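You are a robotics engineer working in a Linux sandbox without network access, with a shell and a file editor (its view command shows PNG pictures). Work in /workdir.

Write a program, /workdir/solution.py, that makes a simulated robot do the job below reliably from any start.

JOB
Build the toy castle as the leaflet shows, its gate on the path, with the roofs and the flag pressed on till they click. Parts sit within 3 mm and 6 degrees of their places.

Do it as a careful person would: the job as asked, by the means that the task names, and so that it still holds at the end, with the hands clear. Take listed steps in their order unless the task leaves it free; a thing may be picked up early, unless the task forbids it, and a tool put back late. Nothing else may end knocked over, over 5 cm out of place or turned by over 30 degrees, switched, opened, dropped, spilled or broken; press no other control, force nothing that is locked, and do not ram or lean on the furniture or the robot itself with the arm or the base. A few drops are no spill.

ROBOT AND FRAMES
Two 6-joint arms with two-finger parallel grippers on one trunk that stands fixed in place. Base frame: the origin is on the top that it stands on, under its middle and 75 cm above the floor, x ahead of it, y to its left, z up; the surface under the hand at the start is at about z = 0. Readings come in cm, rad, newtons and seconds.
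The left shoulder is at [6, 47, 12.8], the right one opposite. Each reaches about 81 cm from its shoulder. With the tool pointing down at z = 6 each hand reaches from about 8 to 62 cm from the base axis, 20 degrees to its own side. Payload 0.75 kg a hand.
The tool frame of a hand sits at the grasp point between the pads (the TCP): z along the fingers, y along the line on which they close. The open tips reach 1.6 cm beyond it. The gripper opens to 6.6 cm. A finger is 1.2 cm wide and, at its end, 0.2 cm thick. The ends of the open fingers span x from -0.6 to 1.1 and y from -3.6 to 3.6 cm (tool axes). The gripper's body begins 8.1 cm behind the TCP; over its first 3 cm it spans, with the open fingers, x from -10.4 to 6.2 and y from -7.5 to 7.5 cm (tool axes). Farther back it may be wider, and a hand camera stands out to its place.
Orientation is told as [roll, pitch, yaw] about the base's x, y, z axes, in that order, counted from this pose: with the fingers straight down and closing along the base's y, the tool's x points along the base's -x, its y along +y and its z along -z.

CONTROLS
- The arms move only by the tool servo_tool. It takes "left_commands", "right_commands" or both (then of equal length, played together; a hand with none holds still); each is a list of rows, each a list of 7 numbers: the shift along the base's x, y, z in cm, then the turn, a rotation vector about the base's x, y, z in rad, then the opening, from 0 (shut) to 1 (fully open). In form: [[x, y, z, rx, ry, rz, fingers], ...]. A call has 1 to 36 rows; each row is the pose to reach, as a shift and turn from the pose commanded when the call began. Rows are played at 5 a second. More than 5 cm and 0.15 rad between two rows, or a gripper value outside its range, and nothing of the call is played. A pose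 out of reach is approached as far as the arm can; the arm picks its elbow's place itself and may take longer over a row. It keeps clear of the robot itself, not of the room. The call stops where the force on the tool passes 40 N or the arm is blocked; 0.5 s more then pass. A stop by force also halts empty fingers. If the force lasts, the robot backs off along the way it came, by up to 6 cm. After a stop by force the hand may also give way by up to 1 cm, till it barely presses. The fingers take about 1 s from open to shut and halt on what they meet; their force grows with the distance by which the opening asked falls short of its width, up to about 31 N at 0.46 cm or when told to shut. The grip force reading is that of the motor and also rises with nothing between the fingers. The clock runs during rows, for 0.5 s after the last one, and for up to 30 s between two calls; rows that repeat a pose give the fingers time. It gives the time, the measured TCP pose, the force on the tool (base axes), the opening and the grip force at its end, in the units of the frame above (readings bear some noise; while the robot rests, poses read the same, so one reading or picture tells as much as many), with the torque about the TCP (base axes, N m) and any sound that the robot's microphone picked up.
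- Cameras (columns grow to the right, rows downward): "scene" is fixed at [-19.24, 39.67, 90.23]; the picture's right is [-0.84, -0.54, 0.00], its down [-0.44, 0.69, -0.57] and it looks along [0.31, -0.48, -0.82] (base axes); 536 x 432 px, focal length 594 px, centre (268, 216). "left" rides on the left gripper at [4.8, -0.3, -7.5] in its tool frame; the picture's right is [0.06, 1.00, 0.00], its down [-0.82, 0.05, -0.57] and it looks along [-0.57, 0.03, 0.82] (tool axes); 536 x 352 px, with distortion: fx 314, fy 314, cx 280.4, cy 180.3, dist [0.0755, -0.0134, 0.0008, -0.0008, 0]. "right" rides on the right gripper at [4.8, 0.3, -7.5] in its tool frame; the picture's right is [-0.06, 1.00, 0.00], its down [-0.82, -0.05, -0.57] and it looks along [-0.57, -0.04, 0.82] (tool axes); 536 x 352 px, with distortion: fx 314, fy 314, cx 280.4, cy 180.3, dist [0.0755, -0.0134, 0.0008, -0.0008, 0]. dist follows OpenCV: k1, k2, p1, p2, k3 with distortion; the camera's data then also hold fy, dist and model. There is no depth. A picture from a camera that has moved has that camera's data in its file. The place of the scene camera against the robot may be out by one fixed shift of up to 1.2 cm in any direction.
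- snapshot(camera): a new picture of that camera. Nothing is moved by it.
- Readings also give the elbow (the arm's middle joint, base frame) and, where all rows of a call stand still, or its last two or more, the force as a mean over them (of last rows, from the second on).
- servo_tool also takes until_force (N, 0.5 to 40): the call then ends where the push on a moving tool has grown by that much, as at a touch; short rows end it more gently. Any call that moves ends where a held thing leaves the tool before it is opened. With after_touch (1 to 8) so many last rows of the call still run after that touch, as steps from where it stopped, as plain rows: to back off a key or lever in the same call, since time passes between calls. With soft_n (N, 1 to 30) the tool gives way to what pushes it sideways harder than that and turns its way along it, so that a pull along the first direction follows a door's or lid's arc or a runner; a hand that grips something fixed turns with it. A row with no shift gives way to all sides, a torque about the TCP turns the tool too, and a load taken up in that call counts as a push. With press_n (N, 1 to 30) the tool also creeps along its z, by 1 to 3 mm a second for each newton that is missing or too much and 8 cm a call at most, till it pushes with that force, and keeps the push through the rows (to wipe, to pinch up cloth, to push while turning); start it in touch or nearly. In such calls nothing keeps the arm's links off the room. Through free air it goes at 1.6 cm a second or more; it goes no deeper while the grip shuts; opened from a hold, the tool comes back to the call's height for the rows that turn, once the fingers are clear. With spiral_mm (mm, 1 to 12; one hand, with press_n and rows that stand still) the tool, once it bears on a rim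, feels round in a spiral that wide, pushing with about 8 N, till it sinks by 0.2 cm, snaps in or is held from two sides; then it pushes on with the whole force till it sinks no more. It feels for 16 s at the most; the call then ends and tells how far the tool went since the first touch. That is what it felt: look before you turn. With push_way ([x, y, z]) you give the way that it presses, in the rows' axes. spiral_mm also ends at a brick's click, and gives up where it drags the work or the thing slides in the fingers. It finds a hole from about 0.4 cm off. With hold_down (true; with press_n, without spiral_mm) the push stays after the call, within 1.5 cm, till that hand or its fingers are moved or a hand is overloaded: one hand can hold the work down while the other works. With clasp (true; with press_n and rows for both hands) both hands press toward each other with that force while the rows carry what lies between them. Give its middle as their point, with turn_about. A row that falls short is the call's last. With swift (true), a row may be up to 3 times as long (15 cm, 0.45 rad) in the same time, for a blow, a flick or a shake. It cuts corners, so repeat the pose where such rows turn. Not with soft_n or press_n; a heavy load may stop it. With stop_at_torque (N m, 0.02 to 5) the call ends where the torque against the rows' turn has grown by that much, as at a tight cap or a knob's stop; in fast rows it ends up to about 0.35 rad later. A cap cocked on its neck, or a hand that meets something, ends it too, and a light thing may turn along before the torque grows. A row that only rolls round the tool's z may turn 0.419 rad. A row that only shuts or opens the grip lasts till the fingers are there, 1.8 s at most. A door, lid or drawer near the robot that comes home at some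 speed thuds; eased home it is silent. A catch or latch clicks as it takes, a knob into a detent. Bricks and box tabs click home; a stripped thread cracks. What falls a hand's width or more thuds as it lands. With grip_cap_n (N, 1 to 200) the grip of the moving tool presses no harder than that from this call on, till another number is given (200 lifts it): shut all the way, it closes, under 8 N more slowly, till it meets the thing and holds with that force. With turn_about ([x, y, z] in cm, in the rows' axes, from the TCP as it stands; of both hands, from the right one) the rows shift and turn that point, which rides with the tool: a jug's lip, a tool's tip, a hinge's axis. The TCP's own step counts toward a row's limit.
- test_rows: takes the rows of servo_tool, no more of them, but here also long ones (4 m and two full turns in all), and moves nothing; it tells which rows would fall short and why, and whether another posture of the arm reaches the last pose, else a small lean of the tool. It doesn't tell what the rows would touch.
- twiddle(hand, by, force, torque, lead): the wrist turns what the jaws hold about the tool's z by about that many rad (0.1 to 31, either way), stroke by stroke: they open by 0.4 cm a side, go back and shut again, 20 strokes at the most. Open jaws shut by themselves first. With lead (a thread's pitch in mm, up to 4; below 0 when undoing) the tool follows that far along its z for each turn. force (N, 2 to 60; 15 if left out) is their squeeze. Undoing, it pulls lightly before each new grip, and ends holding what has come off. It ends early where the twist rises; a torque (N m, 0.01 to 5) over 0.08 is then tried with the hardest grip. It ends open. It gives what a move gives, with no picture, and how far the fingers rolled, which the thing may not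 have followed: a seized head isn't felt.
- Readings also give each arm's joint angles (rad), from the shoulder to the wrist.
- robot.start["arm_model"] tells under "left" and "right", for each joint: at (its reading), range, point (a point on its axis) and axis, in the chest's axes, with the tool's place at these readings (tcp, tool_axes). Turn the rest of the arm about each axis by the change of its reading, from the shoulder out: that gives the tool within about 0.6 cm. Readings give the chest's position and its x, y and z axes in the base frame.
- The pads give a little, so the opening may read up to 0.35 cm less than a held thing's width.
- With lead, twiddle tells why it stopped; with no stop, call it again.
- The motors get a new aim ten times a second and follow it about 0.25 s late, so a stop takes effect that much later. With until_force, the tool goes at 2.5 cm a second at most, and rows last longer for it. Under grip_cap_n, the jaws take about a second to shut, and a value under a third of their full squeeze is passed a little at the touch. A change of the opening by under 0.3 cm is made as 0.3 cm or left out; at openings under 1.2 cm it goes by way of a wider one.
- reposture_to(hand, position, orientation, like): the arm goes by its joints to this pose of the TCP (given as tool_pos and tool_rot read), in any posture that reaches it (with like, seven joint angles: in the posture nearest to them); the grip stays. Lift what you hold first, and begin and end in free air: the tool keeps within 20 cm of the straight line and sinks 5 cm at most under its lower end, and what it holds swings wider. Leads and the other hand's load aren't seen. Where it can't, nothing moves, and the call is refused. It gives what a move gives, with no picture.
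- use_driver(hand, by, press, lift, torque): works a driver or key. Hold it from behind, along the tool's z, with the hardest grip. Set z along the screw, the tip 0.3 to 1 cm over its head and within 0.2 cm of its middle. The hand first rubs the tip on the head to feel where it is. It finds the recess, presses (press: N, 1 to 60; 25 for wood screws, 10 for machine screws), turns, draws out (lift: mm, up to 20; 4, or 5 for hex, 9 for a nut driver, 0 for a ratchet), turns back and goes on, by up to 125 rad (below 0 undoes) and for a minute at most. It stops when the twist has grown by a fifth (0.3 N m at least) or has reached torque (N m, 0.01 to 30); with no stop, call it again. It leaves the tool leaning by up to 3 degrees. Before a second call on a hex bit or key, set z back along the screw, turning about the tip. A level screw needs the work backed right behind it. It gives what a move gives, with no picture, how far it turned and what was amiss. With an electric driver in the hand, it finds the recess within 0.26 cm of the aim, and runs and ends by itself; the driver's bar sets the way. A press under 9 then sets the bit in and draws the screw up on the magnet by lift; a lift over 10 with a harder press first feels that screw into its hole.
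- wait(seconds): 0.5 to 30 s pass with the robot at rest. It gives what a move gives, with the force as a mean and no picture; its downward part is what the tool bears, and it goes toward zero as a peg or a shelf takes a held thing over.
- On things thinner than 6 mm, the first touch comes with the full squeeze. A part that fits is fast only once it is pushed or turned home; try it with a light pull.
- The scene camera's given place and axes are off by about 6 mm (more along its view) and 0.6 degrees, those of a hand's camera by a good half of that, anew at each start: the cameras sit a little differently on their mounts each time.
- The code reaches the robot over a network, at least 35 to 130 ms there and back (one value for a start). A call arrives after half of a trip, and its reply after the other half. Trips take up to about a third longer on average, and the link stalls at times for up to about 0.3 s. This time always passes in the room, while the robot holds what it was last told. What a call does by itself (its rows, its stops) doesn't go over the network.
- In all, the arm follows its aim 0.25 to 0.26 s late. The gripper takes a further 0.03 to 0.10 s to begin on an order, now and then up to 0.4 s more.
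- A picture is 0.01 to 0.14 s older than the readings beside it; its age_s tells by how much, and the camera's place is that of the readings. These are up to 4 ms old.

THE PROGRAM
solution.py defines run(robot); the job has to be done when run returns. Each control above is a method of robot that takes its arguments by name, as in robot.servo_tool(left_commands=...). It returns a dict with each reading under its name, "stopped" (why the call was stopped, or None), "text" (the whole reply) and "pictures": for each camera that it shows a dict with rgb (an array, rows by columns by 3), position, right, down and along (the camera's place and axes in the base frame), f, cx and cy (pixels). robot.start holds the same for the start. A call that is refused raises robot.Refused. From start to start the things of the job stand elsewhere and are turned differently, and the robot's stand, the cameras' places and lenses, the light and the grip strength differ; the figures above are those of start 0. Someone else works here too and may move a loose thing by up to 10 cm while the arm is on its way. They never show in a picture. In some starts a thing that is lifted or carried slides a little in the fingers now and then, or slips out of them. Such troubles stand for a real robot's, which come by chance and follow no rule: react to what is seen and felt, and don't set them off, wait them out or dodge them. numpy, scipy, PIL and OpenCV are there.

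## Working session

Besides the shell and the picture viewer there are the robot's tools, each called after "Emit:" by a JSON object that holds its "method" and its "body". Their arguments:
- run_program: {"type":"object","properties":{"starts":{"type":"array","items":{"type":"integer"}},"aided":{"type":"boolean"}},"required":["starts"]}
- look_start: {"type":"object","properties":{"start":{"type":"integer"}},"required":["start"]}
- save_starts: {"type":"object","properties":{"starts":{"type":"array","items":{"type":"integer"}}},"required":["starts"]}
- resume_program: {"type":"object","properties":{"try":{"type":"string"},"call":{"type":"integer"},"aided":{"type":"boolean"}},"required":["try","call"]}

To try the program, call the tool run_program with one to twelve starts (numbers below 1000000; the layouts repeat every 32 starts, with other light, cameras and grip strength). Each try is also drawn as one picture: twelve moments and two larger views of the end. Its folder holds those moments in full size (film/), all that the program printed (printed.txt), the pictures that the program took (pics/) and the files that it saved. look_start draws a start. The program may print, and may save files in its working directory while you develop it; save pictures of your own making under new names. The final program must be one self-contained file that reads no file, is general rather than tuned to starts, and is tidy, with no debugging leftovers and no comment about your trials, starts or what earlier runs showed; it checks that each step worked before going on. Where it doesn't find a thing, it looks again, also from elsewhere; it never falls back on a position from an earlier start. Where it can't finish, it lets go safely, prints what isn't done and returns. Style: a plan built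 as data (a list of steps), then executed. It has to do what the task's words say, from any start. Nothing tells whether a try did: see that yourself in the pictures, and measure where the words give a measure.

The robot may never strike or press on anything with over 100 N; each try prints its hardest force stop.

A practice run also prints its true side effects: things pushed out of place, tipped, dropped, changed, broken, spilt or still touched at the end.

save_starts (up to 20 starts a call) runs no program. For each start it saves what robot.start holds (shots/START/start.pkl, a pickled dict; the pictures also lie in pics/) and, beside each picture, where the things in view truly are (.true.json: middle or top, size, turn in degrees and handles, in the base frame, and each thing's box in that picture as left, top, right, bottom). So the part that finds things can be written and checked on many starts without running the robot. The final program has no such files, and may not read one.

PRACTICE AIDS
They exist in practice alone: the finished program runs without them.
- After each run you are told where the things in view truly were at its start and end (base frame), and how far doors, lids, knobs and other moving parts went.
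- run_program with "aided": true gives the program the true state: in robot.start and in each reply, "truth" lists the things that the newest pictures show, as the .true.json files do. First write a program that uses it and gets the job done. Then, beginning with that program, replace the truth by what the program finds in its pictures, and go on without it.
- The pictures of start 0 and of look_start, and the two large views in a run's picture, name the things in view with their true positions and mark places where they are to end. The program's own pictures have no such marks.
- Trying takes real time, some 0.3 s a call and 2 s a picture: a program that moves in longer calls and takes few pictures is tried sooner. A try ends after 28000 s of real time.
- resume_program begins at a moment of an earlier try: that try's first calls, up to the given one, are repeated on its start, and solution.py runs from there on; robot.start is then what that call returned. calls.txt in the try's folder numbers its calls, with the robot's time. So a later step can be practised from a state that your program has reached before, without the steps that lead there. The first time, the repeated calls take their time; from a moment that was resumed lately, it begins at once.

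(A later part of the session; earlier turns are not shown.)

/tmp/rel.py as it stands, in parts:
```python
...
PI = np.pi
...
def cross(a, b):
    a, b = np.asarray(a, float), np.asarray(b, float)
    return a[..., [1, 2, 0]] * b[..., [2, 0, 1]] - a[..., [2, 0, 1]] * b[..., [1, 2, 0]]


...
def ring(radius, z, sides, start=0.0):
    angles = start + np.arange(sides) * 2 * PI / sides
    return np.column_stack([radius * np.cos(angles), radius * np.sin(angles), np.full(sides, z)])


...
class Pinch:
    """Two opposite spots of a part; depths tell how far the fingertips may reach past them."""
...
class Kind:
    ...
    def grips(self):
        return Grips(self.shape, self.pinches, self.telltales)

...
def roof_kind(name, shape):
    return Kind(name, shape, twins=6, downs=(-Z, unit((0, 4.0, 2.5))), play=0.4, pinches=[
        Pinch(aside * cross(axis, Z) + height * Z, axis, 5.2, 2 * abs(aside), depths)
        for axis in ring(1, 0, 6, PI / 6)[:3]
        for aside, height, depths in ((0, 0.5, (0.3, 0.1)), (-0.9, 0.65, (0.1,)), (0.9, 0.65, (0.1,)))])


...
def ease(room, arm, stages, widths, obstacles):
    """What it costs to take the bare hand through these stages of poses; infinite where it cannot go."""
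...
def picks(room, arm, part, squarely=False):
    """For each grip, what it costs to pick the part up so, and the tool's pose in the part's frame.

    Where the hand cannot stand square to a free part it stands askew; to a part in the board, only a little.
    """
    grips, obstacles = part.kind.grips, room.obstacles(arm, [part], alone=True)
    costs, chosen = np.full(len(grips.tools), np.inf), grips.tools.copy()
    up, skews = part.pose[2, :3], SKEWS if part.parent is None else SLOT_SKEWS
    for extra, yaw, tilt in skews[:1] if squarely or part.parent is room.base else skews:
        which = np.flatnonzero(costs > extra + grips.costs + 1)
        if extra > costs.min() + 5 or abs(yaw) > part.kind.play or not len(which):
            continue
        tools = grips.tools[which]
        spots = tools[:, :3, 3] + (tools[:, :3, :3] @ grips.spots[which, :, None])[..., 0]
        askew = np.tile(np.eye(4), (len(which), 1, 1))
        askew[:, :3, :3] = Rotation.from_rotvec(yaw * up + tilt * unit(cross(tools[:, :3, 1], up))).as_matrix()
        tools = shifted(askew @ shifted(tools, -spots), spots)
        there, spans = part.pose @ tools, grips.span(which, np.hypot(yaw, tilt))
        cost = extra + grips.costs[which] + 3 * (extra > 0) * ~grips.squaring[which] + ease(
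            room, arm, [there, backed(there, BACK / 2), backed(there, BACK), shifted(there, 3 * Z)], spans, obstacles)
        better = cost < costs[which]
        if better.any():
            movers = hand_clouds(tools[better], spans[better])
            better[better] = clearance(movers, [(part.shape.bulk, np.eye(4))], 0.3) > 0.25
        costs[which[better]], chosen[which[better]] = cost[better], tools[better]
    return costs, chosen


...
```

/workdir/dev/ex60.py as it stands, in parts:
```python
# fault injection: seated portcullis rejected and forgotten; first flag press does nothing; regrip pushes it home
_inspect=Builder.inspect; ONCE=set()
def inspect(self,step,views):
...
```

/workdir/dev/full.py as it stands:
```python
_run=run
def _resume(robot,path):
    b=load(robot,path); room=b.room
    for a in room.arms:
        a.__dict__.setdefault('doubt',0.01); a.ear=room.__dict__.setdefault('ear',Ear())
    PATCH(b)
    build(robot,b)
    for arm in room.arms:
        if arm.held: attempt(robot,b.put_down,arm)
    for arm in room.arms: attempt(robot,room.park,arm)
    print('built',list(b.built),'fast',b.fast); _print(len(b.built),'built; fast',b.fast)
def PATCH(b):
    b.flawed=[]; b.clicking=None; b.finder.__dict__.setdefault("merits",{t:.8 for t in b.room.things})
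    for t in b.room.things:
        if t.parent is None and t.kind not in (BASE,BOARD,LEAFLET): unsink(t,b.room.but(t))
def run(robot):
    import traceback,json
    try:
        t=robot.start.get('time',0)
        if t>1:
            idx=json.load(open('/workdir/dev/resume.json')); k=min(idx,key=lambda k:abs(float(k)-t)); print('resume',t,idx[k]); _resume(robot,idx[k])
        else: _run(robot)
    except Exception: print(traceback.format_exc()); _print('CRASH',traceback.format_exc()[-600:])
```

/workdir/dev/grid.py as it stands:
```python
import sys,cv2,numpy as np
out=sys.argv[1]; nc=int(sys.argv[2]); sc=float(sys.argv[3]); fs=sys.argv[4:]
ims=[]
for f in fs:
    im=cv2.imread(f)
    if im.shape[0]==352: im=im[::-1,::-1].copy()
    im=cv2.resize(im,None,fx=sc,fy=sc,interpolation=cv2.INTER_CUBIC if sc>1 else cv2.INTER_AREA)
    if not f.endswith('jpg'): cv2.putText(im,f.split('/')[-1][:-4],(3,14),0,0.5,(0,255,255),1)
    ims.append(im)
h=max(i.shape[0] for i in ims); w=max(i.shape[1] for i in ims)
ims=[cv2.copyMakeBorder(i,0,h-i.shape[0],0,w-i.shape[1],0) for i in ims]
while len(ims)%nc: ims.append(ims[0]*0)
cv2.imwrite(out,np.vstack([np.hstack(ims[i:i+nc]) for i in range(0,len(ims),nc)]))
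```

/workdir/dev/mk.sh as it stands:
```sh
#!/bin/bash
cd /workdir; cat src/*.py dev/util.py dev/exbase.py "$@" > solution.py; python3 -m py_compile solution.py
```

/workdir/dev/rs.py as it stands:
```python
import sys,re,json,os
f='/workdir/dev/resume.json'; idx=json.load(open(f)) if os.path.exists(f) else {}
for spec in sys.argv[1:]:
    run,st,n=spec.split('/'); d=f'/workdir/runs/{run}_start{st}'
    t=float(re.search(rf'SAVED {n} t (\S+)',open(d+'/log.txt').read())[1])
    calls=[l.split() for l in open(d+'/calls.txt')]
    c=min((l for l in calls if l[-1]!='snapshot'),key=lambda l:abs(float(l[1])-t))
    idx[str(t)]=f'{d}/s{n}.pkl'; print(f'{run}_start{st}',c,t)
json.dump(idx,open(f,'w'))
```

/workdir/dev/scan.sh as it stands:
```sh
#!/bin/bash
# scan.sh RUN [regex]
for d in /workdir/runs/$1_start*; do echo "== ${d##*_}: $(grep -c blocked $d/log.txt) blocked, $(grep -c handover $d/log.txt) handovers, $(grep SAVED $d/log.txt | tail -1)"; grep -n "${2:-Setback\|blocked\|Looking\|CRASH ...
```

```bash
cd /workdir && python3 - <<'EOF'
def edit(f,*pairs):
    p='/workdir/'+f; s=open(p).read()
    for a,b in pairs:
        assert s.count(a)==1,(f,a,s.count(a)); s=s.replace(a,b)
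    open(p,'w').write(s)
edit('src/65_parts.py',
('''        Pinch(aside * cross(axis, Z) + height * Z, axis, 5.2, 2 * abs(aside), depths)
        for axis in ring(1, 0, 6, PI / 6)[:3]
        for aside, height, depths in ((0, 0.5, (0.3, 0.1)), (-0.9, 0.65, (0.1,)), (0.9, 0.65, (0.1,)))])''',
'''        Pinch(aside * cross(axis, Z) + height * Z, axis, 5.2, cost, depths)
        for axis in ring(1, 0, 6, PI / 6)[:3] for aside, height, cost, depths in (
            (0, 0.5, 0.0, (0.3, 0.1)), (0, 0.65, 0.6, (0.1,)), (-0.9, 0.65, 1.8, (0.1,)), (0.9, 0.65, 1.8, (0.1,)))])'''))
edit('src/75_choice.py',
('''        cost = extra + grips.costs[which] + 3 * (extra > 0) * ~grips.squaring[which] + ease(
''','''        slippery = ~grips.squaring[which] * (3 * (extra > 0) + extra * grips.costs[which])
        cost = extra + grips.costs[which] + slippery + ease(
'''),
('''to a part in the board, only a little.
''','''to a part in the board, only a little.
    A wide part may then slip off, the sooner the poorer the grip is.
'''))
EOF
sed -i "s/^_inspect=Builder.inspect; ONCE=set()/_inspect=Builder.inspect; ONCE={'p'}/" dev/ex60.py
python3 dev/release.py /tmp/rel.py; dev/mk.sh dev/full.py dev/ex60.py; python3 dev/rs.py 055/248/6
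```

```text
never used run
never used run
2817 lines; over 120: 0 over 130: 0
055_start248 ['744', '1031.0', 's', 'servo_tool'] 1031.0
```

Emit:
{"method": "resume_program", "body": {"try": "055_start248", "call": 744, "aided": false}}

```text
start 248: the program ran to its end; ended at 1640 s after 404 calls; force stops 0; side effects: none; picture: runs/057_start248/film.png
truly, at the start (base frame, cm): castle base middle [20.4, 3.5, 0.7], turned -154.0 degrees; short tower middle [42.2, 34.8, 3.9], turned 118.0 degrees; short tower middle [30.9, 37.8, 3.9], turned -64.0 degrees; tall tower middle [22.7, 38.0, 5.2], turned -63.0 degrees; castle wall middle [20.3, -24.4, 3.6], turned -92.0 degrees; castle wall middle [25.3, -24.6, 3.6], turned -92.0 degrees; gate wall middle [9.0, -17.6, 2.9], turned 56.0 degrees; portcullis middle [28.8, -35.1, 4.6], turned -92.0 degrees; tower roof middle [-2.4, 14.4, 2.5], turned 45.0 degrees; tower roof middle [16.6, 26.6, 2.5], turned -33.0 degrees; toy flag middle [41.3, -18.9, 0.4], turned 178.0 degrees; slotted board middle [25.2, -28.5, 1.2], turned -92.0 degrees; leaflet middle [53.4, 7.9, 13.3], turned -96.0 degrees
truly, at the end (base frame, cm): castle base middle [20.8, 3.3, 0.7], turned -154.0 degrees; short tower middle [24.2, 11.1, 4.4], turned -124.0 degrees; short tower middle [12.5, 5.5, 4.4], turned -4.0 degrees; tall tower middle [23.2, -1.8, 5.7], turned 116.0 degrees; castle wall middle [23.7, 4.6, 4.0], turned -94.0 degrees; castle wall middle [17.9, 1.8, 4.0], turned -34.0 degrees; gate wall middle [18.4, 8.4, 4.2], turned 26.0 degrees; portcullis middle [18.4, 8.4, 5.0], turned 26.0 degrees; tower roof middle [12.5, 5.5, 10.2], turned -5.0 degrees; toy flag middle [37.0, 1.0, 2.7], turned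 68.0 degrees; slotted board middle [25.3, -28.5, 1.2], turned -92.0 degrees
11 built; fast ['left roof', 'red roof', 'right roof']
```

```bash
cd /workdir; for d in runs/057_start*; do grep -n "Setback\|INJECT\|regrip\|snap\|CRASH\|gripped\|seated flag\|=====" $d/log.txt | sed 's/  */ /g' | cut -c1-120; done
```

```text
3:===== right roof pick left 10.1 [ 1.01 -0.2 1.77 -156.83 15.12 76.61]
22: gripped 5.26 5.2 [-0.01 0. -0.07 -0.07 0.06 0.5 ] 32.8
33:Setback: the dark roof has to be gripped anew, squarely
37:===== right roof pick left 2.1 [ 0.58 -0. 1.69 -0. -165. -0. ]
50: gripped 5.12 5.2 [0.03 0.01 0.1 0.25 0.2 0.24] 32.6
70: reply left 1139.8 {'heard': 'snap'}
73:===== flag pick right 6.0 [ 0. 1.3 0.85 69.28 69.28 -69.28]
88: gripped 1.2 1.3 [-0.03 -0.04 0.07 -0.22 0.19 -0.24] 33.5
102: gripped 0.35 0.48 [ 0.06 0.06 -0.07 0.01 0.54 0.18] 32.9
105:Setback: the flag and its place are not seen as expected
111:Setback: the flag and its place are not seen as expected
117:Setback: the flag and its place are not seen as expected
133:===== flag pick right 0.2 [ -0.04 0. 3.33 0. 165. 0. ]
142: gripped 0.35 0.48 [-0.01 0.04 0.14 0.19 0.25 0.32] 32.6
145:Setback: the flag and its place are not seen as expected
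151:Setback: the flag and its place are not seen as expected
157:Setback: the flag and its place are not seen as expected
172:===== flag pick right 0.2 [ -0.04 0. 3.33 0. 165. 0. ]
190: gripped 0.35 0.48 [ 0.04 -0.17 0.26 -0.11 0.58 0.01] 33.4
193:Setback: the flag and its place are not seen as expected
199:Setback: the flag and its place are not seen as expected
205:Setback: the flag and its place are not seen as expected
218:===== flag pick right 0.2 [ -0.04 0. 3.33 0. 165. 0. ]
230: gripped 0.35 0.48 [ 0.07 -0.01 0.08 -0.28 -0.31 0.24] 32.6
233:Setback: the flag and its place are not seen as expected
239:Setback: the flag and its place are not seen as expected
```

```bash
cd /workdir/runs/057_start248 && sed -n '73,112p;143,146p' log.txt | grep -v "^      " | sed 's/  */ /g' | cut -c1-140; N=$(grep "watch" log.txt | sed -n '2p' | sed 's/.*\[\([0-9]*\)\] t.*/\1/'); echo $N; python3 /workdir/dev/grid.py /workdir/view/a.png 3 1.0 $(for i in 0 1 2 3 4 5; do printf "im%03d.jpg " $((N+i)); done)
```

```text
===== flag pick right 6.0 [ 0. 1.3 0.85 69.28 69.28 -69.28]
 [7] t1155 spot 0.83 0.84 [-0.02 -0.08 0. -0.14 1.05 0.99]
 [8] t1158 spot 0.81 0.83 [ 0.01 -0.13 0.01 -0.21 -0.69 1.27]
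 gripped 1.2 1.3 [-0.03 -0.04 0.07 -0.22 0.19 -0.24] 33.5
 handover 4.9 [ 0.04 0. 5.53 178.46 0. -23.49] [ 39.74 0.18 14.93 5.18 -52.81 -170.57]
 [9] t1180 spot 0.82 0.81 [ -0.07 0.11 -0.11 -4.24 0.2 -26.71]
 [10] t1184 spot 0.81 0.79 [ 0.07 0.02 0.2 -0.3 0.49 -0.39]
 gripped 0.35 0.48 [ 0.06 0.06 -0.07 0.01 0.54 0.18] 32.9
 put 0.9 0.0
 [11] t1216 watch [0.84 0.6 0.02] [ 0.01 0.1 -0.09 -0.26 0.08 -0.08]
Setback: the flag and its place are not seen as expected
 stand base 0.69 [ 0.06 -0.2 -0.03 -0.02 0.04 0.17]
 stand board 0.89 [ 0.01 -0.07 -0.02 -0. -0. 0.19]
SAVED 3 t 1227.9 cpu 23 things 14
 put 0.9 0.0
 [14] t1240 watch [0.89 0.61 0.02] [ 0.05 0.07 -0.02 -0.02 0.16 0.11]
Setback: the flag and its place are not seen as expected
 stand base 0.69 [ 0.01 -0.1 -0.01 0.01 0.07 -0. ]
 put 0.1 0.0
 [22] t1334 watch [0.82 0.56 0.02] [ 0.2 -0.11 -0.02 -0.14 0.69 0.78]
Setback: the flag and its place are not seen as expected
 stand base 0.61 [ 0.03 0.04 -0.03 0.05 -0.06 -0.18]
11
```

View /workdir/view/a.png

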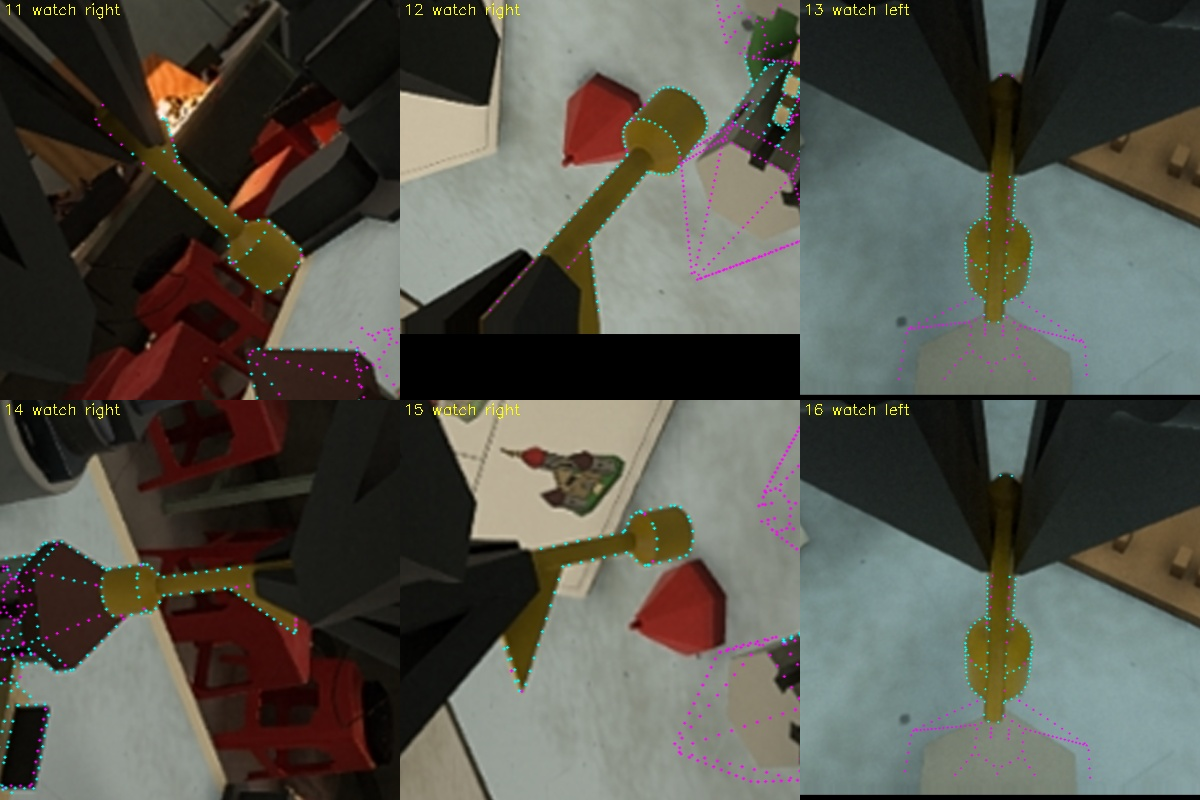

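```bash
cd /workdir; sed -i "s/^PUSH=.*/PUSH=True/" dev/ex60.py; dev/mk.sh dev/full.py dev/ex60.py; N=$(grep "SAVED\|=====" runs/043_start249/log.txt | grep -B1 "flag pick" | head -1 | awk '{print $2}'); python3 dev/rs.py 043/249/$N
```

```text
043_start249 ['711', '943.1', 's', 'servo_tool'] 943.1
```

Emit:
{"method": "resume_program", "body": {"try": "043_start249", "call": 711, "aided": false}}

```text
start 249: the program ran to its end; ended at 1123 s after 123 calls; force stops 0; side effects: none; picture: runs/058_start249/film.png
truly, at the start (base frame, cm): castle base middle [21.8, -5.1, 0.7], turned 116.0 degrees; short tower middle [40.7, 35.6, 3.9], turned 75.0 degrees; short tower middle [28.3, 38.1, 3.9], turned -139.0 degrees; tall tower middle [38.1, 12.1, 5.2], turned 171.0 degrees; castle wall middle [25.6, -31.5, 3.6], turned -85.0 degrees; castle wall middle [30.6, -31.1, 3.6], turned -85.0 degrees; gate wall middle [40.8, -13.8, 2.9], turned -9.0 degrees; portcullis middle [35.3, -41.1, 4.6], turned -85.0 degrees; tower roof middle [26.1, 17.3, 2.5], turned -36.0 degrees; tower roof middle [42.2, 24.2, 2.5], turned -49.0 degrees; tower roof middle [14.2, 22.7, 2.5], turned -25.0 degrees; toy flag middle [14.4, -23.9, 0.4], turned -117.0 degrees; leaflet middle [57.6, -4.8, 13.3], turned -91.0 degrees; slotted board middle [30.9, -34.9, 1.2], turned -85.0 degrees
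truly, at the end (base frame, cm): castle base middle [21.9, -5.4, 0.7], turned 115.0 degrees; short tower middle [29.8, -8.8, 4.4], turned 146.0 degrees; short tower middle [24.2, 2.9, 4.4], turned -95.0 degrees; tall tower middle [16.8, -7.8, 5.7], turned 25.0 degrees; castle wall middle [23.3, -8.2, 4.0], turned -5.0 degrees; castle wall middle [20.5, -2.4, 4.0], turned -125.0 degrees; gate wall middle [27.0, -2.9, 4.2], turned -65.0 degrees; portcullis middle [27.0, -2.9, 5.0], turned 115.0 degrees; tower roof middle [29.8, -8.8, 10.2], turned 26.0 degrees; tower roof middle [24.2, 2.9, 10.2], turned 146.0 degrees; tower roof middle [16.8, -7.8, 12.8], turned 25.0 degrees; toy flag middle [17.8, -7.3, 17.2], turned 25.0 degrees; slotted board middle [31.2, -35.0, 1.2], turned -91.0 degrees
12 built; fast ['left roof', 'right roof', 'red roof', 'flag']
```

```bash
cd /workdir; for d in runs/058_start*; do grep -n "Setback\|INJECT\|regrip\|snap\|CRASH\|gripped\|seated flag\|=====" $d/log.txt | sed 's/  */ /g' | cut -c1-120; done
```

```text
3:===== flag pick right 9.0 [ 0. 1.19 0.02 58.11 -58.11 75.73]
18: gripped 1.22 1.3 [ 0.09 -0.03 -0.01 0.32 -0.13 -0.09] 26.2
35: gripped 0.37 0.48 [-0.03 -0.09 0.02 -0.37 0.51 0.5 ] 26.0
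50:INJECTED no press
51: [10] t1053 seated flag 0.91 0.15 [ 0.04 -0.12 0.12 -0.23 0.18 0.67]
52:Setback: the flag does not sit right
56:===== flag pick right 1.0 [ 0.53 0. 3.2 -0. -165. -0. ]
69: gripped 0.35 0.48 [ 0.14 0.01 -0.26 -0.18 0.02 -0.07] 25.8
70:regrip; clicked False
73: reply right 1087.2 {'heard': 'snap'}
75:INJECTED push True
76:Setback: the flag clicked home as it was gripped
90: [14] t1119 seated flag 0.93 0.19 [-0.07 -0.07 0.18 -0.11 0.24 0.06]
```

```bash
cd /workdir; dev/mk.sh dev/full.py
```

```text
(no output)
```

Emit:
{"method": "run_program", "body": {"starts": [304,305,306,307,308,309,310,311,312,313,314,315], "aided": false}}

```text
start 304: the program ran to its end; ended at 1121 s after 856 calls; force stops 0; side effects: none; picture: runs/059_start304/film.png
truly, at the start (base frame, cm): castle base middle [27.2, 2.3, 0.7], turned -95.0 degrees; short tower middle [36.1, 21.3, 3.9], turned -39.0 degrees; short tower middle [35.7, 45.5, 3.9], turned 45.0 degrees; tall tower middle [34.5, 31.9, 5.2], turned 151.0 degrees; castle wall middle [24.4, -17.9, 3.6], turned -89.0 degrees; castle wall middle [29.4, -17.9, 3.6], turned -89.0 degrees; gate wall middle [5.2, -10.0, 2.9], turned 85.0 degrees; portcullis middle [33.3, -28.2, 4.6], turned -89.0 degrees; tower roof middle [4.8, 24.8, 2.5], turned -137.0 degrees; tower roof middle [20.4, 28.3, 2.5], turned -105.0 degrees; tower roof middle [20.2, 47.0, 2.5], turned 50.0 degrees; toy flag middle [48.2, -28.6, 0.4], turned 60.0 degrees; slotted board middle [29.4, -21.8, 1.2], turned -89.0 degrees
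truly, at the end (base frame, cm): castle base middle [27.4, 1.8, 0.7], turned -94.0 degrees; short tower middle [22.2, 8.6, 4.4], turned -64.0 degrees; short tower middle [21.4, -4.4, 4.4], turned 56.0 degrees; tall tower middle [33.0, 1.4, 5.7], turned 176.0 degrees; castle wall middle [27.1, -1.5, 4.0], turned 27.0 degrees; castle wall middle [27.6, 5.0, 4.0], turned -34.0 degrees; gate wall middle [21.8, 2.1, 4.2], turned 86.0 degrees; portcullis middle [21.8, 2.2, 5.0], turned -94.0 degrees; tower roof middle [21.4, -4.4, 10.2], turned -124.0 degrees; tower roof middle [22.2, 8.6, 10.2], turned 176.0 degrees; tower roof middle [33.0, 1.4, 12.8], turned 116.0 degrees; toy flag middle [31.8, 1.4, 17.2], turned 176.0 degrees; slotted board middle [29.4, -21.9, 1.2], turned -89.0 degrees

start 305: the program ran to its end; ended at 1097 s after 863 calls; force stops 0; side effects: none; picture: runs/059_start305/film.png
truly, at the start (base frame, cm): castle base middle [25.7, -5.8, 0.7], turned -119.0 degrees; short tower middle [38.1, 35.1, 3.9], turned -62.0 degrees; short tower middle [28.9, 30.4, 3.9], turned 141.0 degrees; tall tower middle [35.2, 21.0, 5.2], turned 159.0 degrees; castle wall middle [25.3, -29.5, 3.6], turned -90.0 degrees; castle wall middle [30.3, -29.5, 3.6], turned -90.0 degrees; gate wall middle [15.4, -25.4, 2.9], turned -51.0 degrees; portcullis middle [34.2, -39.9, 4.6], turned -90.0 degrees; tower roof middle [7.6, 13.3, 2.5], turned -154.0 degrees; tower roof middle [21.2, 12.7, 2.5], turned -22.0 degrees; tower roof middle [35.5, 13.0, 2.5], turned 175.0 degrees; toy flag middle [48.7, -46.8, 0.4], turned -58.0 degrees; leaflet middle [55.8, -12.6, 13.3], turned -93.0 degrees; slotted board middle [30.3, -33.4, 1.2], turned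 -90.0 degrees
truly, at the end (base frame, cm): castle base middle [25.8, -6.1, 0.7], turned -120.0 degrees; short tower middle [24.2, 2.3, 4.4], turned -88.0 degrees; short tower middle [17.7, -9.0, 4.4], turned 30.0 degrees; tall tower middle [30.7, -8.8, 5.7], turned 150.0 degrees; castle wall middle [27.5, -3.2, 4.0], turned 120.0 degrees; castle wall middle [24.3, -8.9, 4.0], turned -179.0 degrees; gate wall middle [21.0, -3.4, 4.2], turned 60.0 degrees; portcullis middle [21.0, -3.4, 5.0], turned -118.0 degrees; tower roof middle [17.7, -9.0, 10.2], turned -149.0 degrees; tower roof middle [24.2, 2.3, 10.2], turned -28.0 degrees; tower roof middle [30.7, -8.8, 12.8], turned 30.0 degrees; toy flag middle [29.7, -8.3, 17.2], turned 151.0 degrees; slotted board middle [30.0, -33.5, 1.2], turned -90.0 degrees

start 306: the program ran to its end; ended at 1048 s after 805 calls; force stops 0; side effects: none; picture: runs/059_start306/film.png
truly, at the start (base frame, cm): castle base middle [29.1, -2.4, 0.7], turned -50.0 degrees; short tower middle [29.4, 18.4, 3.9], turned -158.0 degrees; short tower middle [35.3, 31.0, 3.9], turned -148.0 degrees; tall tower middle [52.2, 39.4, 5.2], turned -12.0 degrees; castle wall middle [25.8, -32.9, 3.6], turned -86.0 degrees; castle wall middle [30.8, -32.6, 3.6], turned -86.0 degrees; gate wall middle [7.6, -27.9, 2.9], turned -29.0 degrees; portcullis middle [35.3, -42.7, 4.6], turned -86.0 degrees; tower roof middle [6.4, 14.4, 2.5], turned 22.0 degrees; tower roof middle [46.5, 17.3, 2.5], turned 154.0 degrees; tower roof middle [13.3, 24.9, 2.5], turned -19.0 degrees; toy flag middle [24.0, -20.1, 0.4], turned 46.0 degrees; leaflet middle [57.5, -18.0, 13.3], turned -83.0 degrees; slotted board middle [31.0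, -36.5, 1.2], turned -86.0 degrees
truly, at the end (base frame, cm): castle base middle [29.2, -2.6, 0.7], turned -50.0 degrees; short tower middle [20.7, -1.2, 4.4], turned -20.0 degrees; short tower middle [29.0, -11.2, 4.4], turned 100.0 degrees; tall tower middle [33.5, 1.0, 5.7], turned -140.0 degrees; castle wall middle [27.1, -0.1, 4.0], turned -170.0 degrees; castle wall middle [31.2, -5.1, 4.0], turned 70.0 degrees; gate wall middle [24.9, -6.2, 4.2], turned -50.0 degrees; portcullis middle [24.9, -6.3, 5.0], turned -50.0 degrees; tower roof middle [20.7, -1.2, 10.2], turned 40.0 degrees; tower roof middle [29.0, -11.2, 10.2], turned 40.0 degrees; tower roof middle [33.5, 1.0, 12.8], turned 160.0 degrees; toy flag middle [32.6, 0.3, 17.2], turned -140.0 degrees; slotted board middle [30.6, -36.5, 1.2], turned -87.0 degrees

start 307: the program ran to its end; ended at 1379 s after 1064 calls; force stops 0; side effects: none; picture: runs/059_start307/film.png
truly, at the start (base frame, cm): castle base middle [31.5, -4.8, 0.7], turned -71.0 degrees; short tower middle [10.4, 14.2, 3.9], turned 172.0 degrees; short tower middle [9.9, 29.2, 3.9], turned -90.0 degrees; tall tower middle [32.0, 28.8, 5.2], turned 130.0 degrees; castle wall middle [16.0, -30.3, 3.6], turned -67.0 degrees; castle wall middle [20.6, -28.4, 3.6], turned -67.0 degrees; gate wall middle [36.0, -35.6, 0.9], turned -94.0 degrees; portcullis middle [28.2, -36.5, 4.6], turned -67.0 degrees; tower roof middle [26.9, 15.1, 2.5], turned -117.0 degrees; tower roof middle [41.5, 31.8, 2.5], turned 100.0 degrees; tower roof middle [39.9, 17.6, 2.5], turned -51.0 degrees; toy flag middle [26.1, -39.7, 1.3], turned 88.0 degrees; leaflet middle [59.8, -9.5, 13.3], turned -86.0 degrees;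 slotted board middle [22.1, -32.0, 1.2], turned -67.0 degrees
truly, at the end (base frame, cm): castle base middle [31.7, -5.3, 0.7], turned -71.0 degrees; short tower middle [24.2, -1.0, 4.4], turned -39.0 degrees; short tower middle [28.5, -13.3, 4.4], turned 78.0 degrees; tall tower middle [37.0, -3.5, 5.7], turned -161.0 degrees; castle wall middle [30.7, -2.2, 4.0], turned -11.0 degrees; castle wall middle [32.8, -8.4, 4.0], turned -131.0 degrees; gate wall middle [26.4, -7.2, 4.2], turned 109.0 degrees; portcullis middle [26.5, -7.1, 5.0], turned 109.0 degrees; tower roof middle [24.2, -1.0, 10.2], turned -159.0 degrees; tower roof middle [28.5, -13.3, 10.2], turned 78.0 degrees; tower roof middle [37.0, -3.5, 12.8], turned -160.0 degrees; toy flag middle [35.9, -3.9, 17.2], turned -161.0 degrees; slotted board middle [21.6, -31.8, 1.2], turned -68.0 degrees

start 308: the program ran to its end; ended at 1268 s after 963 calls; force stops 0; side effects: none; picture: runs/059_start308/film.png
truly, at the start (base frame, cm): castle base middle [25.4, 8.1, 0.7], turned -73.0 degrees; short tower middle [43.0, 43.7, 3.9], turned 147.0 degrees; short tower middle [27.2, 40.6, 3.9], turned -130.0 degrees; tall tower middle [19.4, 42.5, 5.2], turned -100.0 degrees; castle wall middle [26.7, -25.9, 3.6], turned -72.0 degrees; castle wall middle [31.5, -24.3, 3.6], turned -72.0 degrees; gate wall middle [14.6, -14.7, 2.9], turned -94.0 degrees; portcullis middle [38.4, -33.1, 4.6], turned -72.0 degrees; tower roof middle [42.7, 28.9, 2.5], turned 29.0 degrees; tower roof middle [4.3, 14.7, 2.5], turned -31.0 degrees; toy flag middle [32.9, -10.1, 0.4], turned -75.0 degrees; slotted board middle [32.7, -28.1, 1.2], turned -72.0 degrees
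truly, at the end (base frame, cm): castle base middle [25.6, 7.9, 0.7], turned -73.0 degrees; short tower middle [22.1, 0.0, 4.4], turned 77.0 degrees; short tower middle [18.3, 12.4, 4.4], turned -42.0 degrees; tall tower middle [31.0, 9.6, 5.7], turned -163.0 degrees; castle wall middle [26.6, 4.9, 4.0], turned 48.0 degrees; castle wall middle [24.7, 11.0, 4.0], turned -13.0 degrees; gate wall middle [20.2, 6.3, 4.2], turned -73.0 degrees; portcullis middle [20.3, 6.3, 5.0], turned 107.0 degrees; tower roof middle [18.3, 12.4, 10.2], turned -162.0 degrees; tower roof middle [22.1, 0.0, 10.2], turned -43.0 degrees; tower roof middle [31.0, 9.6, 12.8], turned -102.0 degrees; toy flag middle [29.9, 9.3, 17.2], turned -163.0 degrees; slotted board middle [32.6, -28.4, 1.2], turned -73.0 degrees

start 309: the program ran to its end; ended at 1536 s after 1131 calls; force stops 0; side effects: none; picture: runs/059_start309/film.png
truly, at the start (base frame, cm): castle base middle [23.5, -2.1, 0.7], turned 130.0 degrees; short tower middle [16.2, 22.8, 3.9], turned -5.0 degrees; short tower middle [45.1, 35.1, 3.9], turned -60.0 degrees; castle wall middle [22.8, -25.6, 3.6], turned -102.0 degrees; castle wall middle [27.7, -26.6, 3.6], turned -102.0 degrees; gate wall middle [53.0, -26.8, 2.9], turned 154.0 degrees; portcullis middle [29.3, -37.6, 4.6], turned -102.0 degrees; tower roof middle [37.2, 21.3, 2.5], turned -164.0 degrees; tower roof middle [6.6, 27.8, 2.5], turned 89.0 degrees; tower roof middle [31.5, 31.2, 2.5], turned 73.0 degrees; toy flag middle [41.3, -16.3, 0.4], turned 117.0 degrees; leaflet middle [59.3, 3.9, 13.3], turned -97.0 degrees; slotted board middle [26.9, -30.4, 1.2], turned -102.0 degrees
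truly, at the end (base frame, cm): castle base middle [25.9, 6.8, 0.7], turned 128.0 degrees; short tower middle [34.4, 5.1, 4.4], turned 158.0 degrees; short tower middle [26.4, 15.3, 4.4], turned -82.0 degrees; tall tower middle [10.6, -16.4, 5.2], turned -46.0 degrees; castle wall middle [27.9, 4.1, 4.0], turned 8.0 degrees; castle wall middle [23.9, 9.1, 4.0], turned 68.0 degrees; gate wall middle [30.4, 10.2, 4.2], turned 128.0 degrees; portcullis middle [30.3, 10.2, 5.0], turned -52.0 degrees; tower roof middle [34.4, 5.1, 10.2], turned -21.0 degrees; tower roof middle [26.4, 15.3, 10.2], turned 158.0 degrees; tower roof middle [41.6, 14.6, 2.5], turned 115.0 degrees; toy flag middle [41.3, -16.3, 0.4], turned 117.0 degrees; slotted board middle [26.7, -30.4, 1.2], turned -102.0 degrees

start 310: the program ran to its end; ended at 1218 s after 891 calls; force stops 0; side effects: none; picture: runs/059_start310/film.png
truly, at the start (base frame, cm): castle base middle [20.8, -1.8, 0.7], turned -100.0 degrees; short tower middle [39.6, 25.7, 3.9], turned 54.0 degrees; short tower middle [50.0, 28.4, 3.9], turned 134.0 degrees; tall tower middle [31.0, 24.2, 5.2], turned -14.0 degrees; castle wall middle [21.8, -29.1, 3.6], turned -84.0 degrees; castle wall middle [26.7, -28.6, 3.6], turned -84.0 degrees; gate wall middle [8.1, -33.2, 2.9], turned 137.0 degrees; portcullis middle [31.6, -38.6, 4.6], turned -84.0 degrees; tower roof middle [26.6, 31.6, 2.5], turned -1.0 degrees; tower roof middle [7.9, 14.7, 2.5], turned 103.0 degrees; tower roof middle [16.9, 20.8, 2.5], turned -45.0 degrees; toy flag middle [24.7, -17.2, 0.4], turned -47.0 degrees; leaflet middle [51.1, -8.6, 13.3], turned -92.0 degrees; slotted board middle [27.1, -32.5, 1.2], turned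 -84.0 degrees
truly, at the end (base frame, cm): castle base middle [20.8, -1.9, 0.7], turned -100.0 degrees; short tower middle [16.3, 5.4, 4.4], turned -70.0 degrees; short tower middle [14.2, -7.5, 4.4], turned 51.0 degrees; tall tower middle [26.4, -2.8, 5.7], turned 171.0 degrees; castle wall middle [21.4, 1.3, 4.0], turned 141.0 degrees; castle wall middle [20.3, -5.2, 4.0], turned 21.0 degrees; gate wall middle [15.2, -1.0, 4.2], turned -99.0 degrees; portcullis middle [15.2, -0.9, 5.0], turned 80.0 degrees; tower roof middle [14.2, -7.5, 10.2], turned -129.0 degrees; tower roof middle [16.3, 5.4, 10.2], turned 110.0 degrees; tower roof middle [26.4, -2.8, 12.8], turned -9.0 degrees; toy flag middle [25.2, -2.7, 17.2], turned 171.0 degrees; slotted board middle [26.8, -32.6, 1.2], turned -85.0 degrees

start 311: the program ran to its end; ended at 1101 s after 851 calls; force stops 0; side effects: none; picture: runs/059_start311/film.png
truly, at the start (base frame, cm): castle base middle [26.3, -0.7, 0.7], turned -25.0 degrees; short tower middle [33.1, 28.3, 3.9], turned -135.0 degrees; short tower middle [44.7, 17.0, 3.9], turned 95.0 degrees; tall tower middle [47.8, 25.6, 5.2], turned 126.0 degrees; castle wall middle [25.9, -31.9, 3.6], turned -94.0 degrees; castle wall middle [30.9, -32.2, 3.6], turned -94.0 degrees; gate wall middle [45.8, -41.5, 2.9], turned -85.0 degrees; portcullis middle [34.0, -42.9, 4.6], turned -94.0 degrees; tower roof middle [28.9, 19.0, 2.5], turned -51.0 degrees; tower roof middle [25.6, 45.8, 2.5], turned -147.0 degrees; tower roof middle [19.2, 28.7, 2.5], turned -60.0 degrees; toy flag middle [10.4, -17.7, 0.4], turned -174.0 degrees; leaflet middle [60.3, -5.2, 13.3], turned -95.0 degrees; slotted board middle [30.7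, -36.1, 1.2], turned -94.0 degrees
truly, at the end (base frame, cm): castle base middle [26.4, -0.6, 0.7], turned -25.0 degrees; short tower middle [29.8, -8.5, 4.4], turned 125.0 degrees; short tower middle [18.1, -3.0, 4.4], turned 5.0 degrees; tall tower middle [28.8, 4.5, 5.7], turned -115.0 degrees; castle wall middle [23.4, 0.8, 4.0], turned -145.0 degrees; castle wall middle [29.3, -2.0, 4.0], turned 94.0 degrees; gate wall middle [24.0, -5.7, 4.2], turned 155.0 degrees; portcullis middle [24.0, -5.7, 5.0], turned 155.0 degrees; tower roof middle [18.1, -3.0, 10.2], turned 125.0 degrees; tower roof middle [29.8, -8.5, 10.2], turned -114.0 degrees; tower roof middle [28.8, 4.5, 12.8], turned 125.0 degrees; toy flag middle [28.2, 3.5, 17.2], turned -115.0 degrees; slotted board middle [29.5, -36.5, 1.2], turned -90.0 degrees

start 312: the program ran to its end; ended at 1140 s after 868 calls; force stops 0; side effects: none; picture: runs/059_start312/film.png
truly, at the start (base frame, cm): castle base middle [20.4, 3.5, 0.7], turned -154.0 degrees; short tower middle [42.2, 34.8, 3.9], turned 118.0 degrees; short tower middle [30.9, 37.8, 3.9], turned -64.0 degrees; tall tower middle [22.7, 38.0, 5.2], turned -63.0 degrees; castle wall middle [20.3, -24.4, 3.6], turned -92.0 degrees; castle wall middle [25.3, -24.6, 3.6], turned -92.0 degrees; gate wall middle [9.0, -17.6, 2.9], turned 56.0 degrees; portcullis middle [28.8, -35.1, 4.6], turned -92.0 degrees; tower roof middle [-2.4, 14.4, 2.5], turned 45.0 degrees; tower roof middle [16.6, 26.6, 2.5], turned -33.0 degrees; tower roof middle [27.2, 22.0, 2.5], turned -3.0 degrees; toy flag middle [41.3, -18.9, 0.4], turned 178.0 degrees; slotted board middle [25.2, -28.5, 1.2], turned -92.0 degrees;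 leaflet middle [53.4, 7.9, 13.3], turned -96.0 degrees
truly, at the end (base frame, cm): castle base middle [20.6, 3.1, 0.7], turned -153.0 degrees; short tower middle [23.8, 11.0, 4.4], turned -123.0 degrees; short tower middle [12.2, 5.1, 4.4], turned -4.0 degrees; tall tower middle [23.1, -1.9, 5.7], turned 117.0 degrees; castle wall middle [23.5, 4.5, 4.0], turned 87.0 degrees; castle wall middle [17.7, 1.6, 4.0], turned 148.0 degrees; gate wall middle [18.0, 8.0, 4.2], turned 27.0 degrees; portcullis middle [18.0, 8.0, 5.0], turned 27.0 degrees; tower roof middle [12.2, 5.1, 10.2], turned -5.0 degrees; tower roof middle [23.8, 11.0, 10.2], turned 177.0 degrees; tower roof middle [23.1, -1.9, 12.8], turned -3.0 degrees; toy flag middle [22.6, -0.9, 17.2], turned 117.0 degrees; slotted board middle [25.1, -28.5, 1.2], turned -92.0 degrees

start 313: the program ran to its end; ended at 1055 s after 823 calls; force stops 0; side effects: none; picture: runs/059_start313/film.png
truly, at the start (base frame, cm): castle base middle [21.8, -5.1, 0.7], turned 116.0 degrees; short tower middle [40.7, 35.6, 3.9], turned 75.0 degrees; short tower middle [28.3, 38.1, 3.9], turned -139.0 degrees; tall tower middle [38.1, 12.1, 5.2], turned 171.0 degrees; castle wall middle [25.6, -31.5, 3.6], turned -85.0 degrees; castle wall middle [30.6, -31.1, 3.6], turned -85.0 degrees; gate wall middle [40.8, -13.8, 2.9], turned -9.0 degrees; portcullis middle [35.3, -41.1, 4.6], turned -85.0 degrees; tower roof middle [26.1, 17.3, 2.5], turned -36.0 degrees; tower roof middle [42.2, 24.2, 2.5], turned -49.0 degrees; tower roof middle [14.2, 22.7, 2.5], turned -25.0 degrees; toy flag middle [14.4, -23.9, 0.4], turned -117.0 degrees; leaflet middle [57.6, -4.8, 13.3], turned -91.0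 degrees; slotted board middle [30.9, -34.9, 1.2], turned -85.0 degrees
truly, at the end (base frame, cm): castle base middle [21.8, -5.2, 0.7], turned 116.0 degrees; short tower middle [29.7, -8.6, 4.4], turned 146.0 degrees; short tower middle [24.0, 3.2, 4.4], turned -94.0 degrees; tall tower middle [16.7, -7.7, 5.7], turned 26.0 degrees; castle wall middle [23.2, -8.1, 4.0], turned -4.0 degrees; castle wall middle [20.3, -2.2, 4.0], turned -124.0 degrees; gate wall middle [26.8, -2.6, 4.2], turned -64.0 degrees; portcullis middle [26.8, -2.6, 5.0], turned -64.0 degrees; tower roof middle [29.7, -8.6, 10.2], turned -33.0 degrees; tower roof middle [24.0, 3.2, 10.2], turned -154.0 degrees; tower roof middle [16.7, -7.7, 12.8], turned 26.0 degrees; toy flag middle [17.8, -7.2, 17.2], turned 26.0 degrees; slotted board middle [29.5, -35.6, 1.2], turned -81.0 degrees

start 314: the program ran to its end; ended at 1187 s after 969 calls; force stops 0; side effects: none; picture: runs/059_start314/film.png
truly, at the start (base frame, cm): castle base middle [26.6, -0.5, 0.7], turned 0.0 degrees; short tower middle [15.3, 32.1, 3.9], turned 86.0 degrees; short tower middle [49.4, 24.4, 3.9], turned 102.0 degrees; tall tower middle [11.4, 10.2, 5.2], turned 20.0 degrees; castle wall middle [19.7, -33.1, 3.6], turned -87.0 degrees; castle wall middle [24.7, -32.8, 3.6], turned -87.0 degrees; gate wall middle [7.2, -11.2, 2.9], turned -164.0 degrees; portcullis middle [29.1, -43.0, 4.6], turned -87.0 degrees; tower roof middle [37.5, 25.2, 2.5], turned 85.0 degrees; tower roof middle [22.8, 16.8, 2.5], turned 155.0 degrees; tower roof middle [22.9, 26.9, 2.5], turned 84.0 degrees; leaflet middle [49.8, -16.7, 13.3], turned -86.0 degrees; slotted board middle [24.9, -36.7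, 1.2], turned -87.0 degrees
truly, at the end (base frame, cm): castle base middle [26.5, -0.4, 0.7], turned 0.0 degrees; short tower middle [33.0, -6.1, 4.4], turned 149.0 degrees; short tower middle [20.0, -6.1, 4.4], turned 32.0 degrees; tall tower middle [26.5, 5.2, 5.7], turned -90.0 degrees; castle wall middle [23.2, -0.4, 4.0], turned -120.0 degrees; castle wall middle [29.8, -0.4, 4.0], turned -60.0 degrees; gate wall middle [26.5, -6.0, 4.2], turned 180.0 degrees; portcullis middle [26.4, -6.0, 5.0], turned -180.0 degrees; tower roof middle [33.0, -6.1, 10.2], turned -31.0 degrees; tower roof middle [20.0, -6.1, 10.2], turned 152.0 degrees; tower roof middle [26.5, 5.2, 12.8], turned -29.0 degrees; toy flag middle [26.5, 4.0, 17.2], turned -90.0 degrees; slotted board middle [24.7, -36.7, 1.2], turned -88.0 degrees; leaflet middle [49.8, -16.7, 13.3], turned -86.0 degrees

start 315: the program ran to its end; ended at 1295 s after 984 calls; force stops 0; side effects: none; picture: runs/059_start315/film.png
truly, at the start (base frame, cm): castle base middle [25.5, -4.8, 0.7], turned 164.0 degrees; short tower middle [41.1, 13.5, 3.9], turned -172.0 degrees; short tower middle [42.0, 31.2, 3.9], turned 112.0 degrees; tall tower middle [18.4, 40.4, 5.2], turned -37.0 degrees; castle wall middle [22.2, -30.7, 3.6], turned -91.0 degrees; castle wall middle [27.2, -30.8, 3.6], turned -91.0 degrees; gate wall middle [41.7, -36.0, 2.9], turned 155.0 degrees; portcullis middle [30.9, -41.3, 4.6], turned -91.0 degrees; tower roof middle [23.8, 15.0, 2.5], turned -140.0 degrees; tower roof middle [30.3, 31.2, 2.5], turned -153.0 degrees; tower roof middle [11.4, 20.1, 2.5], turned -139.0 degrees; toy flag middle [22.0, -20.5, 0.4], turned 93.0 degrees; slotted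 board middle [27.2, -34.7, 1.2], turned -91.0 degrees; leaflet middle [57.8, 3.8, 13.3], turned -93.0 degrees
truly, at the end (base frame, cm): castle base middle [25.2, -4.7, 0.7], turned 163.0 degrees; short tower middle [33.1, -1.2, 4.4], turned -167.0 degrees; short tower middle [20.6, 2.6, 4.4], turned -47.0 degrees; tall tower middle [23.5, -10.1, 5.7], turned 73.0 degrees; castle wall middle [28.3, -5.6, 4.0], turned 43.0 degrees; castle wall middle [22.1, -3.7, 4.0], turned -77.0 degrees; gate wall middle [26.8, 0.7, 4.2], turned 163.0 degrees; portcullis middle [26.8, 0.8, 5.0], turned 163.0 degrees; tower roof middle [20.6, 2.6, 10.2], turned -107.0 degrees; tower roof middle [33.1, -1.2, 10.2], turned -167.0 degrees; tower roof middle [23.5, -10.1, 12.8], turned -46.0 degrees; toy flag middle [23.9, -9.0, 17.2], turned 73.0 degrees; slotted board middle [26.9, -34.7, 1.2], turned -91.0 degrees
```

```bash
cd /workdir; dev/scan.sh 059 "Setback\|Looking\|CRASH\|Not done\|nudge\|left the tool\|passed its limit"
```

```text
== start304: 3 blocked, 0 handovers, SAVED 11 t 1092.2 cpu 115 things 14
== start305: 1 blocked, 0 handovers, SAVED 11 t 1066.8 cpu 108 things 14
== start306: 1 blocked, 0 handovers, SAVED 11 t 1022.6 cpu 88 things 14
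== start307: 4 blocked, 1 handovers, SAVED 12 t 1353.6 cpu 123 things 14
147:Setback: the short tower has to be gripped anew, squarely
== start308: 2 blocked, 0 handovers, SAVED 12 t 1242.6 cpu 128 things 14
313:Setback: the left wall has to be gripped anew
== start309: 1 blocked, 3 handovers, SAVED 21 t 1490.5 cpu 168 things 14
99:Setback: the left tower and its place are not seen as expected
179:Setback: the fingers do not get round the wall
619:Setback: the red roof and its place are not seen as expected
625:Setback: the red roof and its place are not seen as expected
630:Setback: the red roof and its place are not seen as expected
661:Setback: the red roof and its place are not seen as expected
667:Setback: the red roof and its place are not seen as expected
672:Setback: the red roof and its place are not seen as expected
706:Setback: the red roof and its place are not seen as expected
712:Setback: the red roof and its place are not seen as expected
718:Setback: the red roof and its place are not seen as expected
747:Setback: the red roof and its place are not seen as expected
752:Setback: the red roof and its place are not seen as expected
763:Not done: red roof, flag
== start310: 0 blocked, 2 handovers, SAVED 11 t 1190.1 cpu 97 things 14
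== start311: 1 blocked, 1 handovers, SAVED 11 t 1076.0 cpu 106 things 14
== start312: 1 blocked, 1 handovers, SAVED 12 t 1114.9 cpu 116 things 14
506:Setback: the dark roof has to be gripped anew, squarely
== start313: 0 blocked, 1 handovers, SAVED 11 t 1029.2 cpu 92 things 14
== start314: 5 blocked, 1 handovers, SAVED 11 t 1159.6 cpu 108 things 14
== start315: 4 blocked, 1 handovers, SAVED 11 t 1267.8 cpu 125 things 14
```

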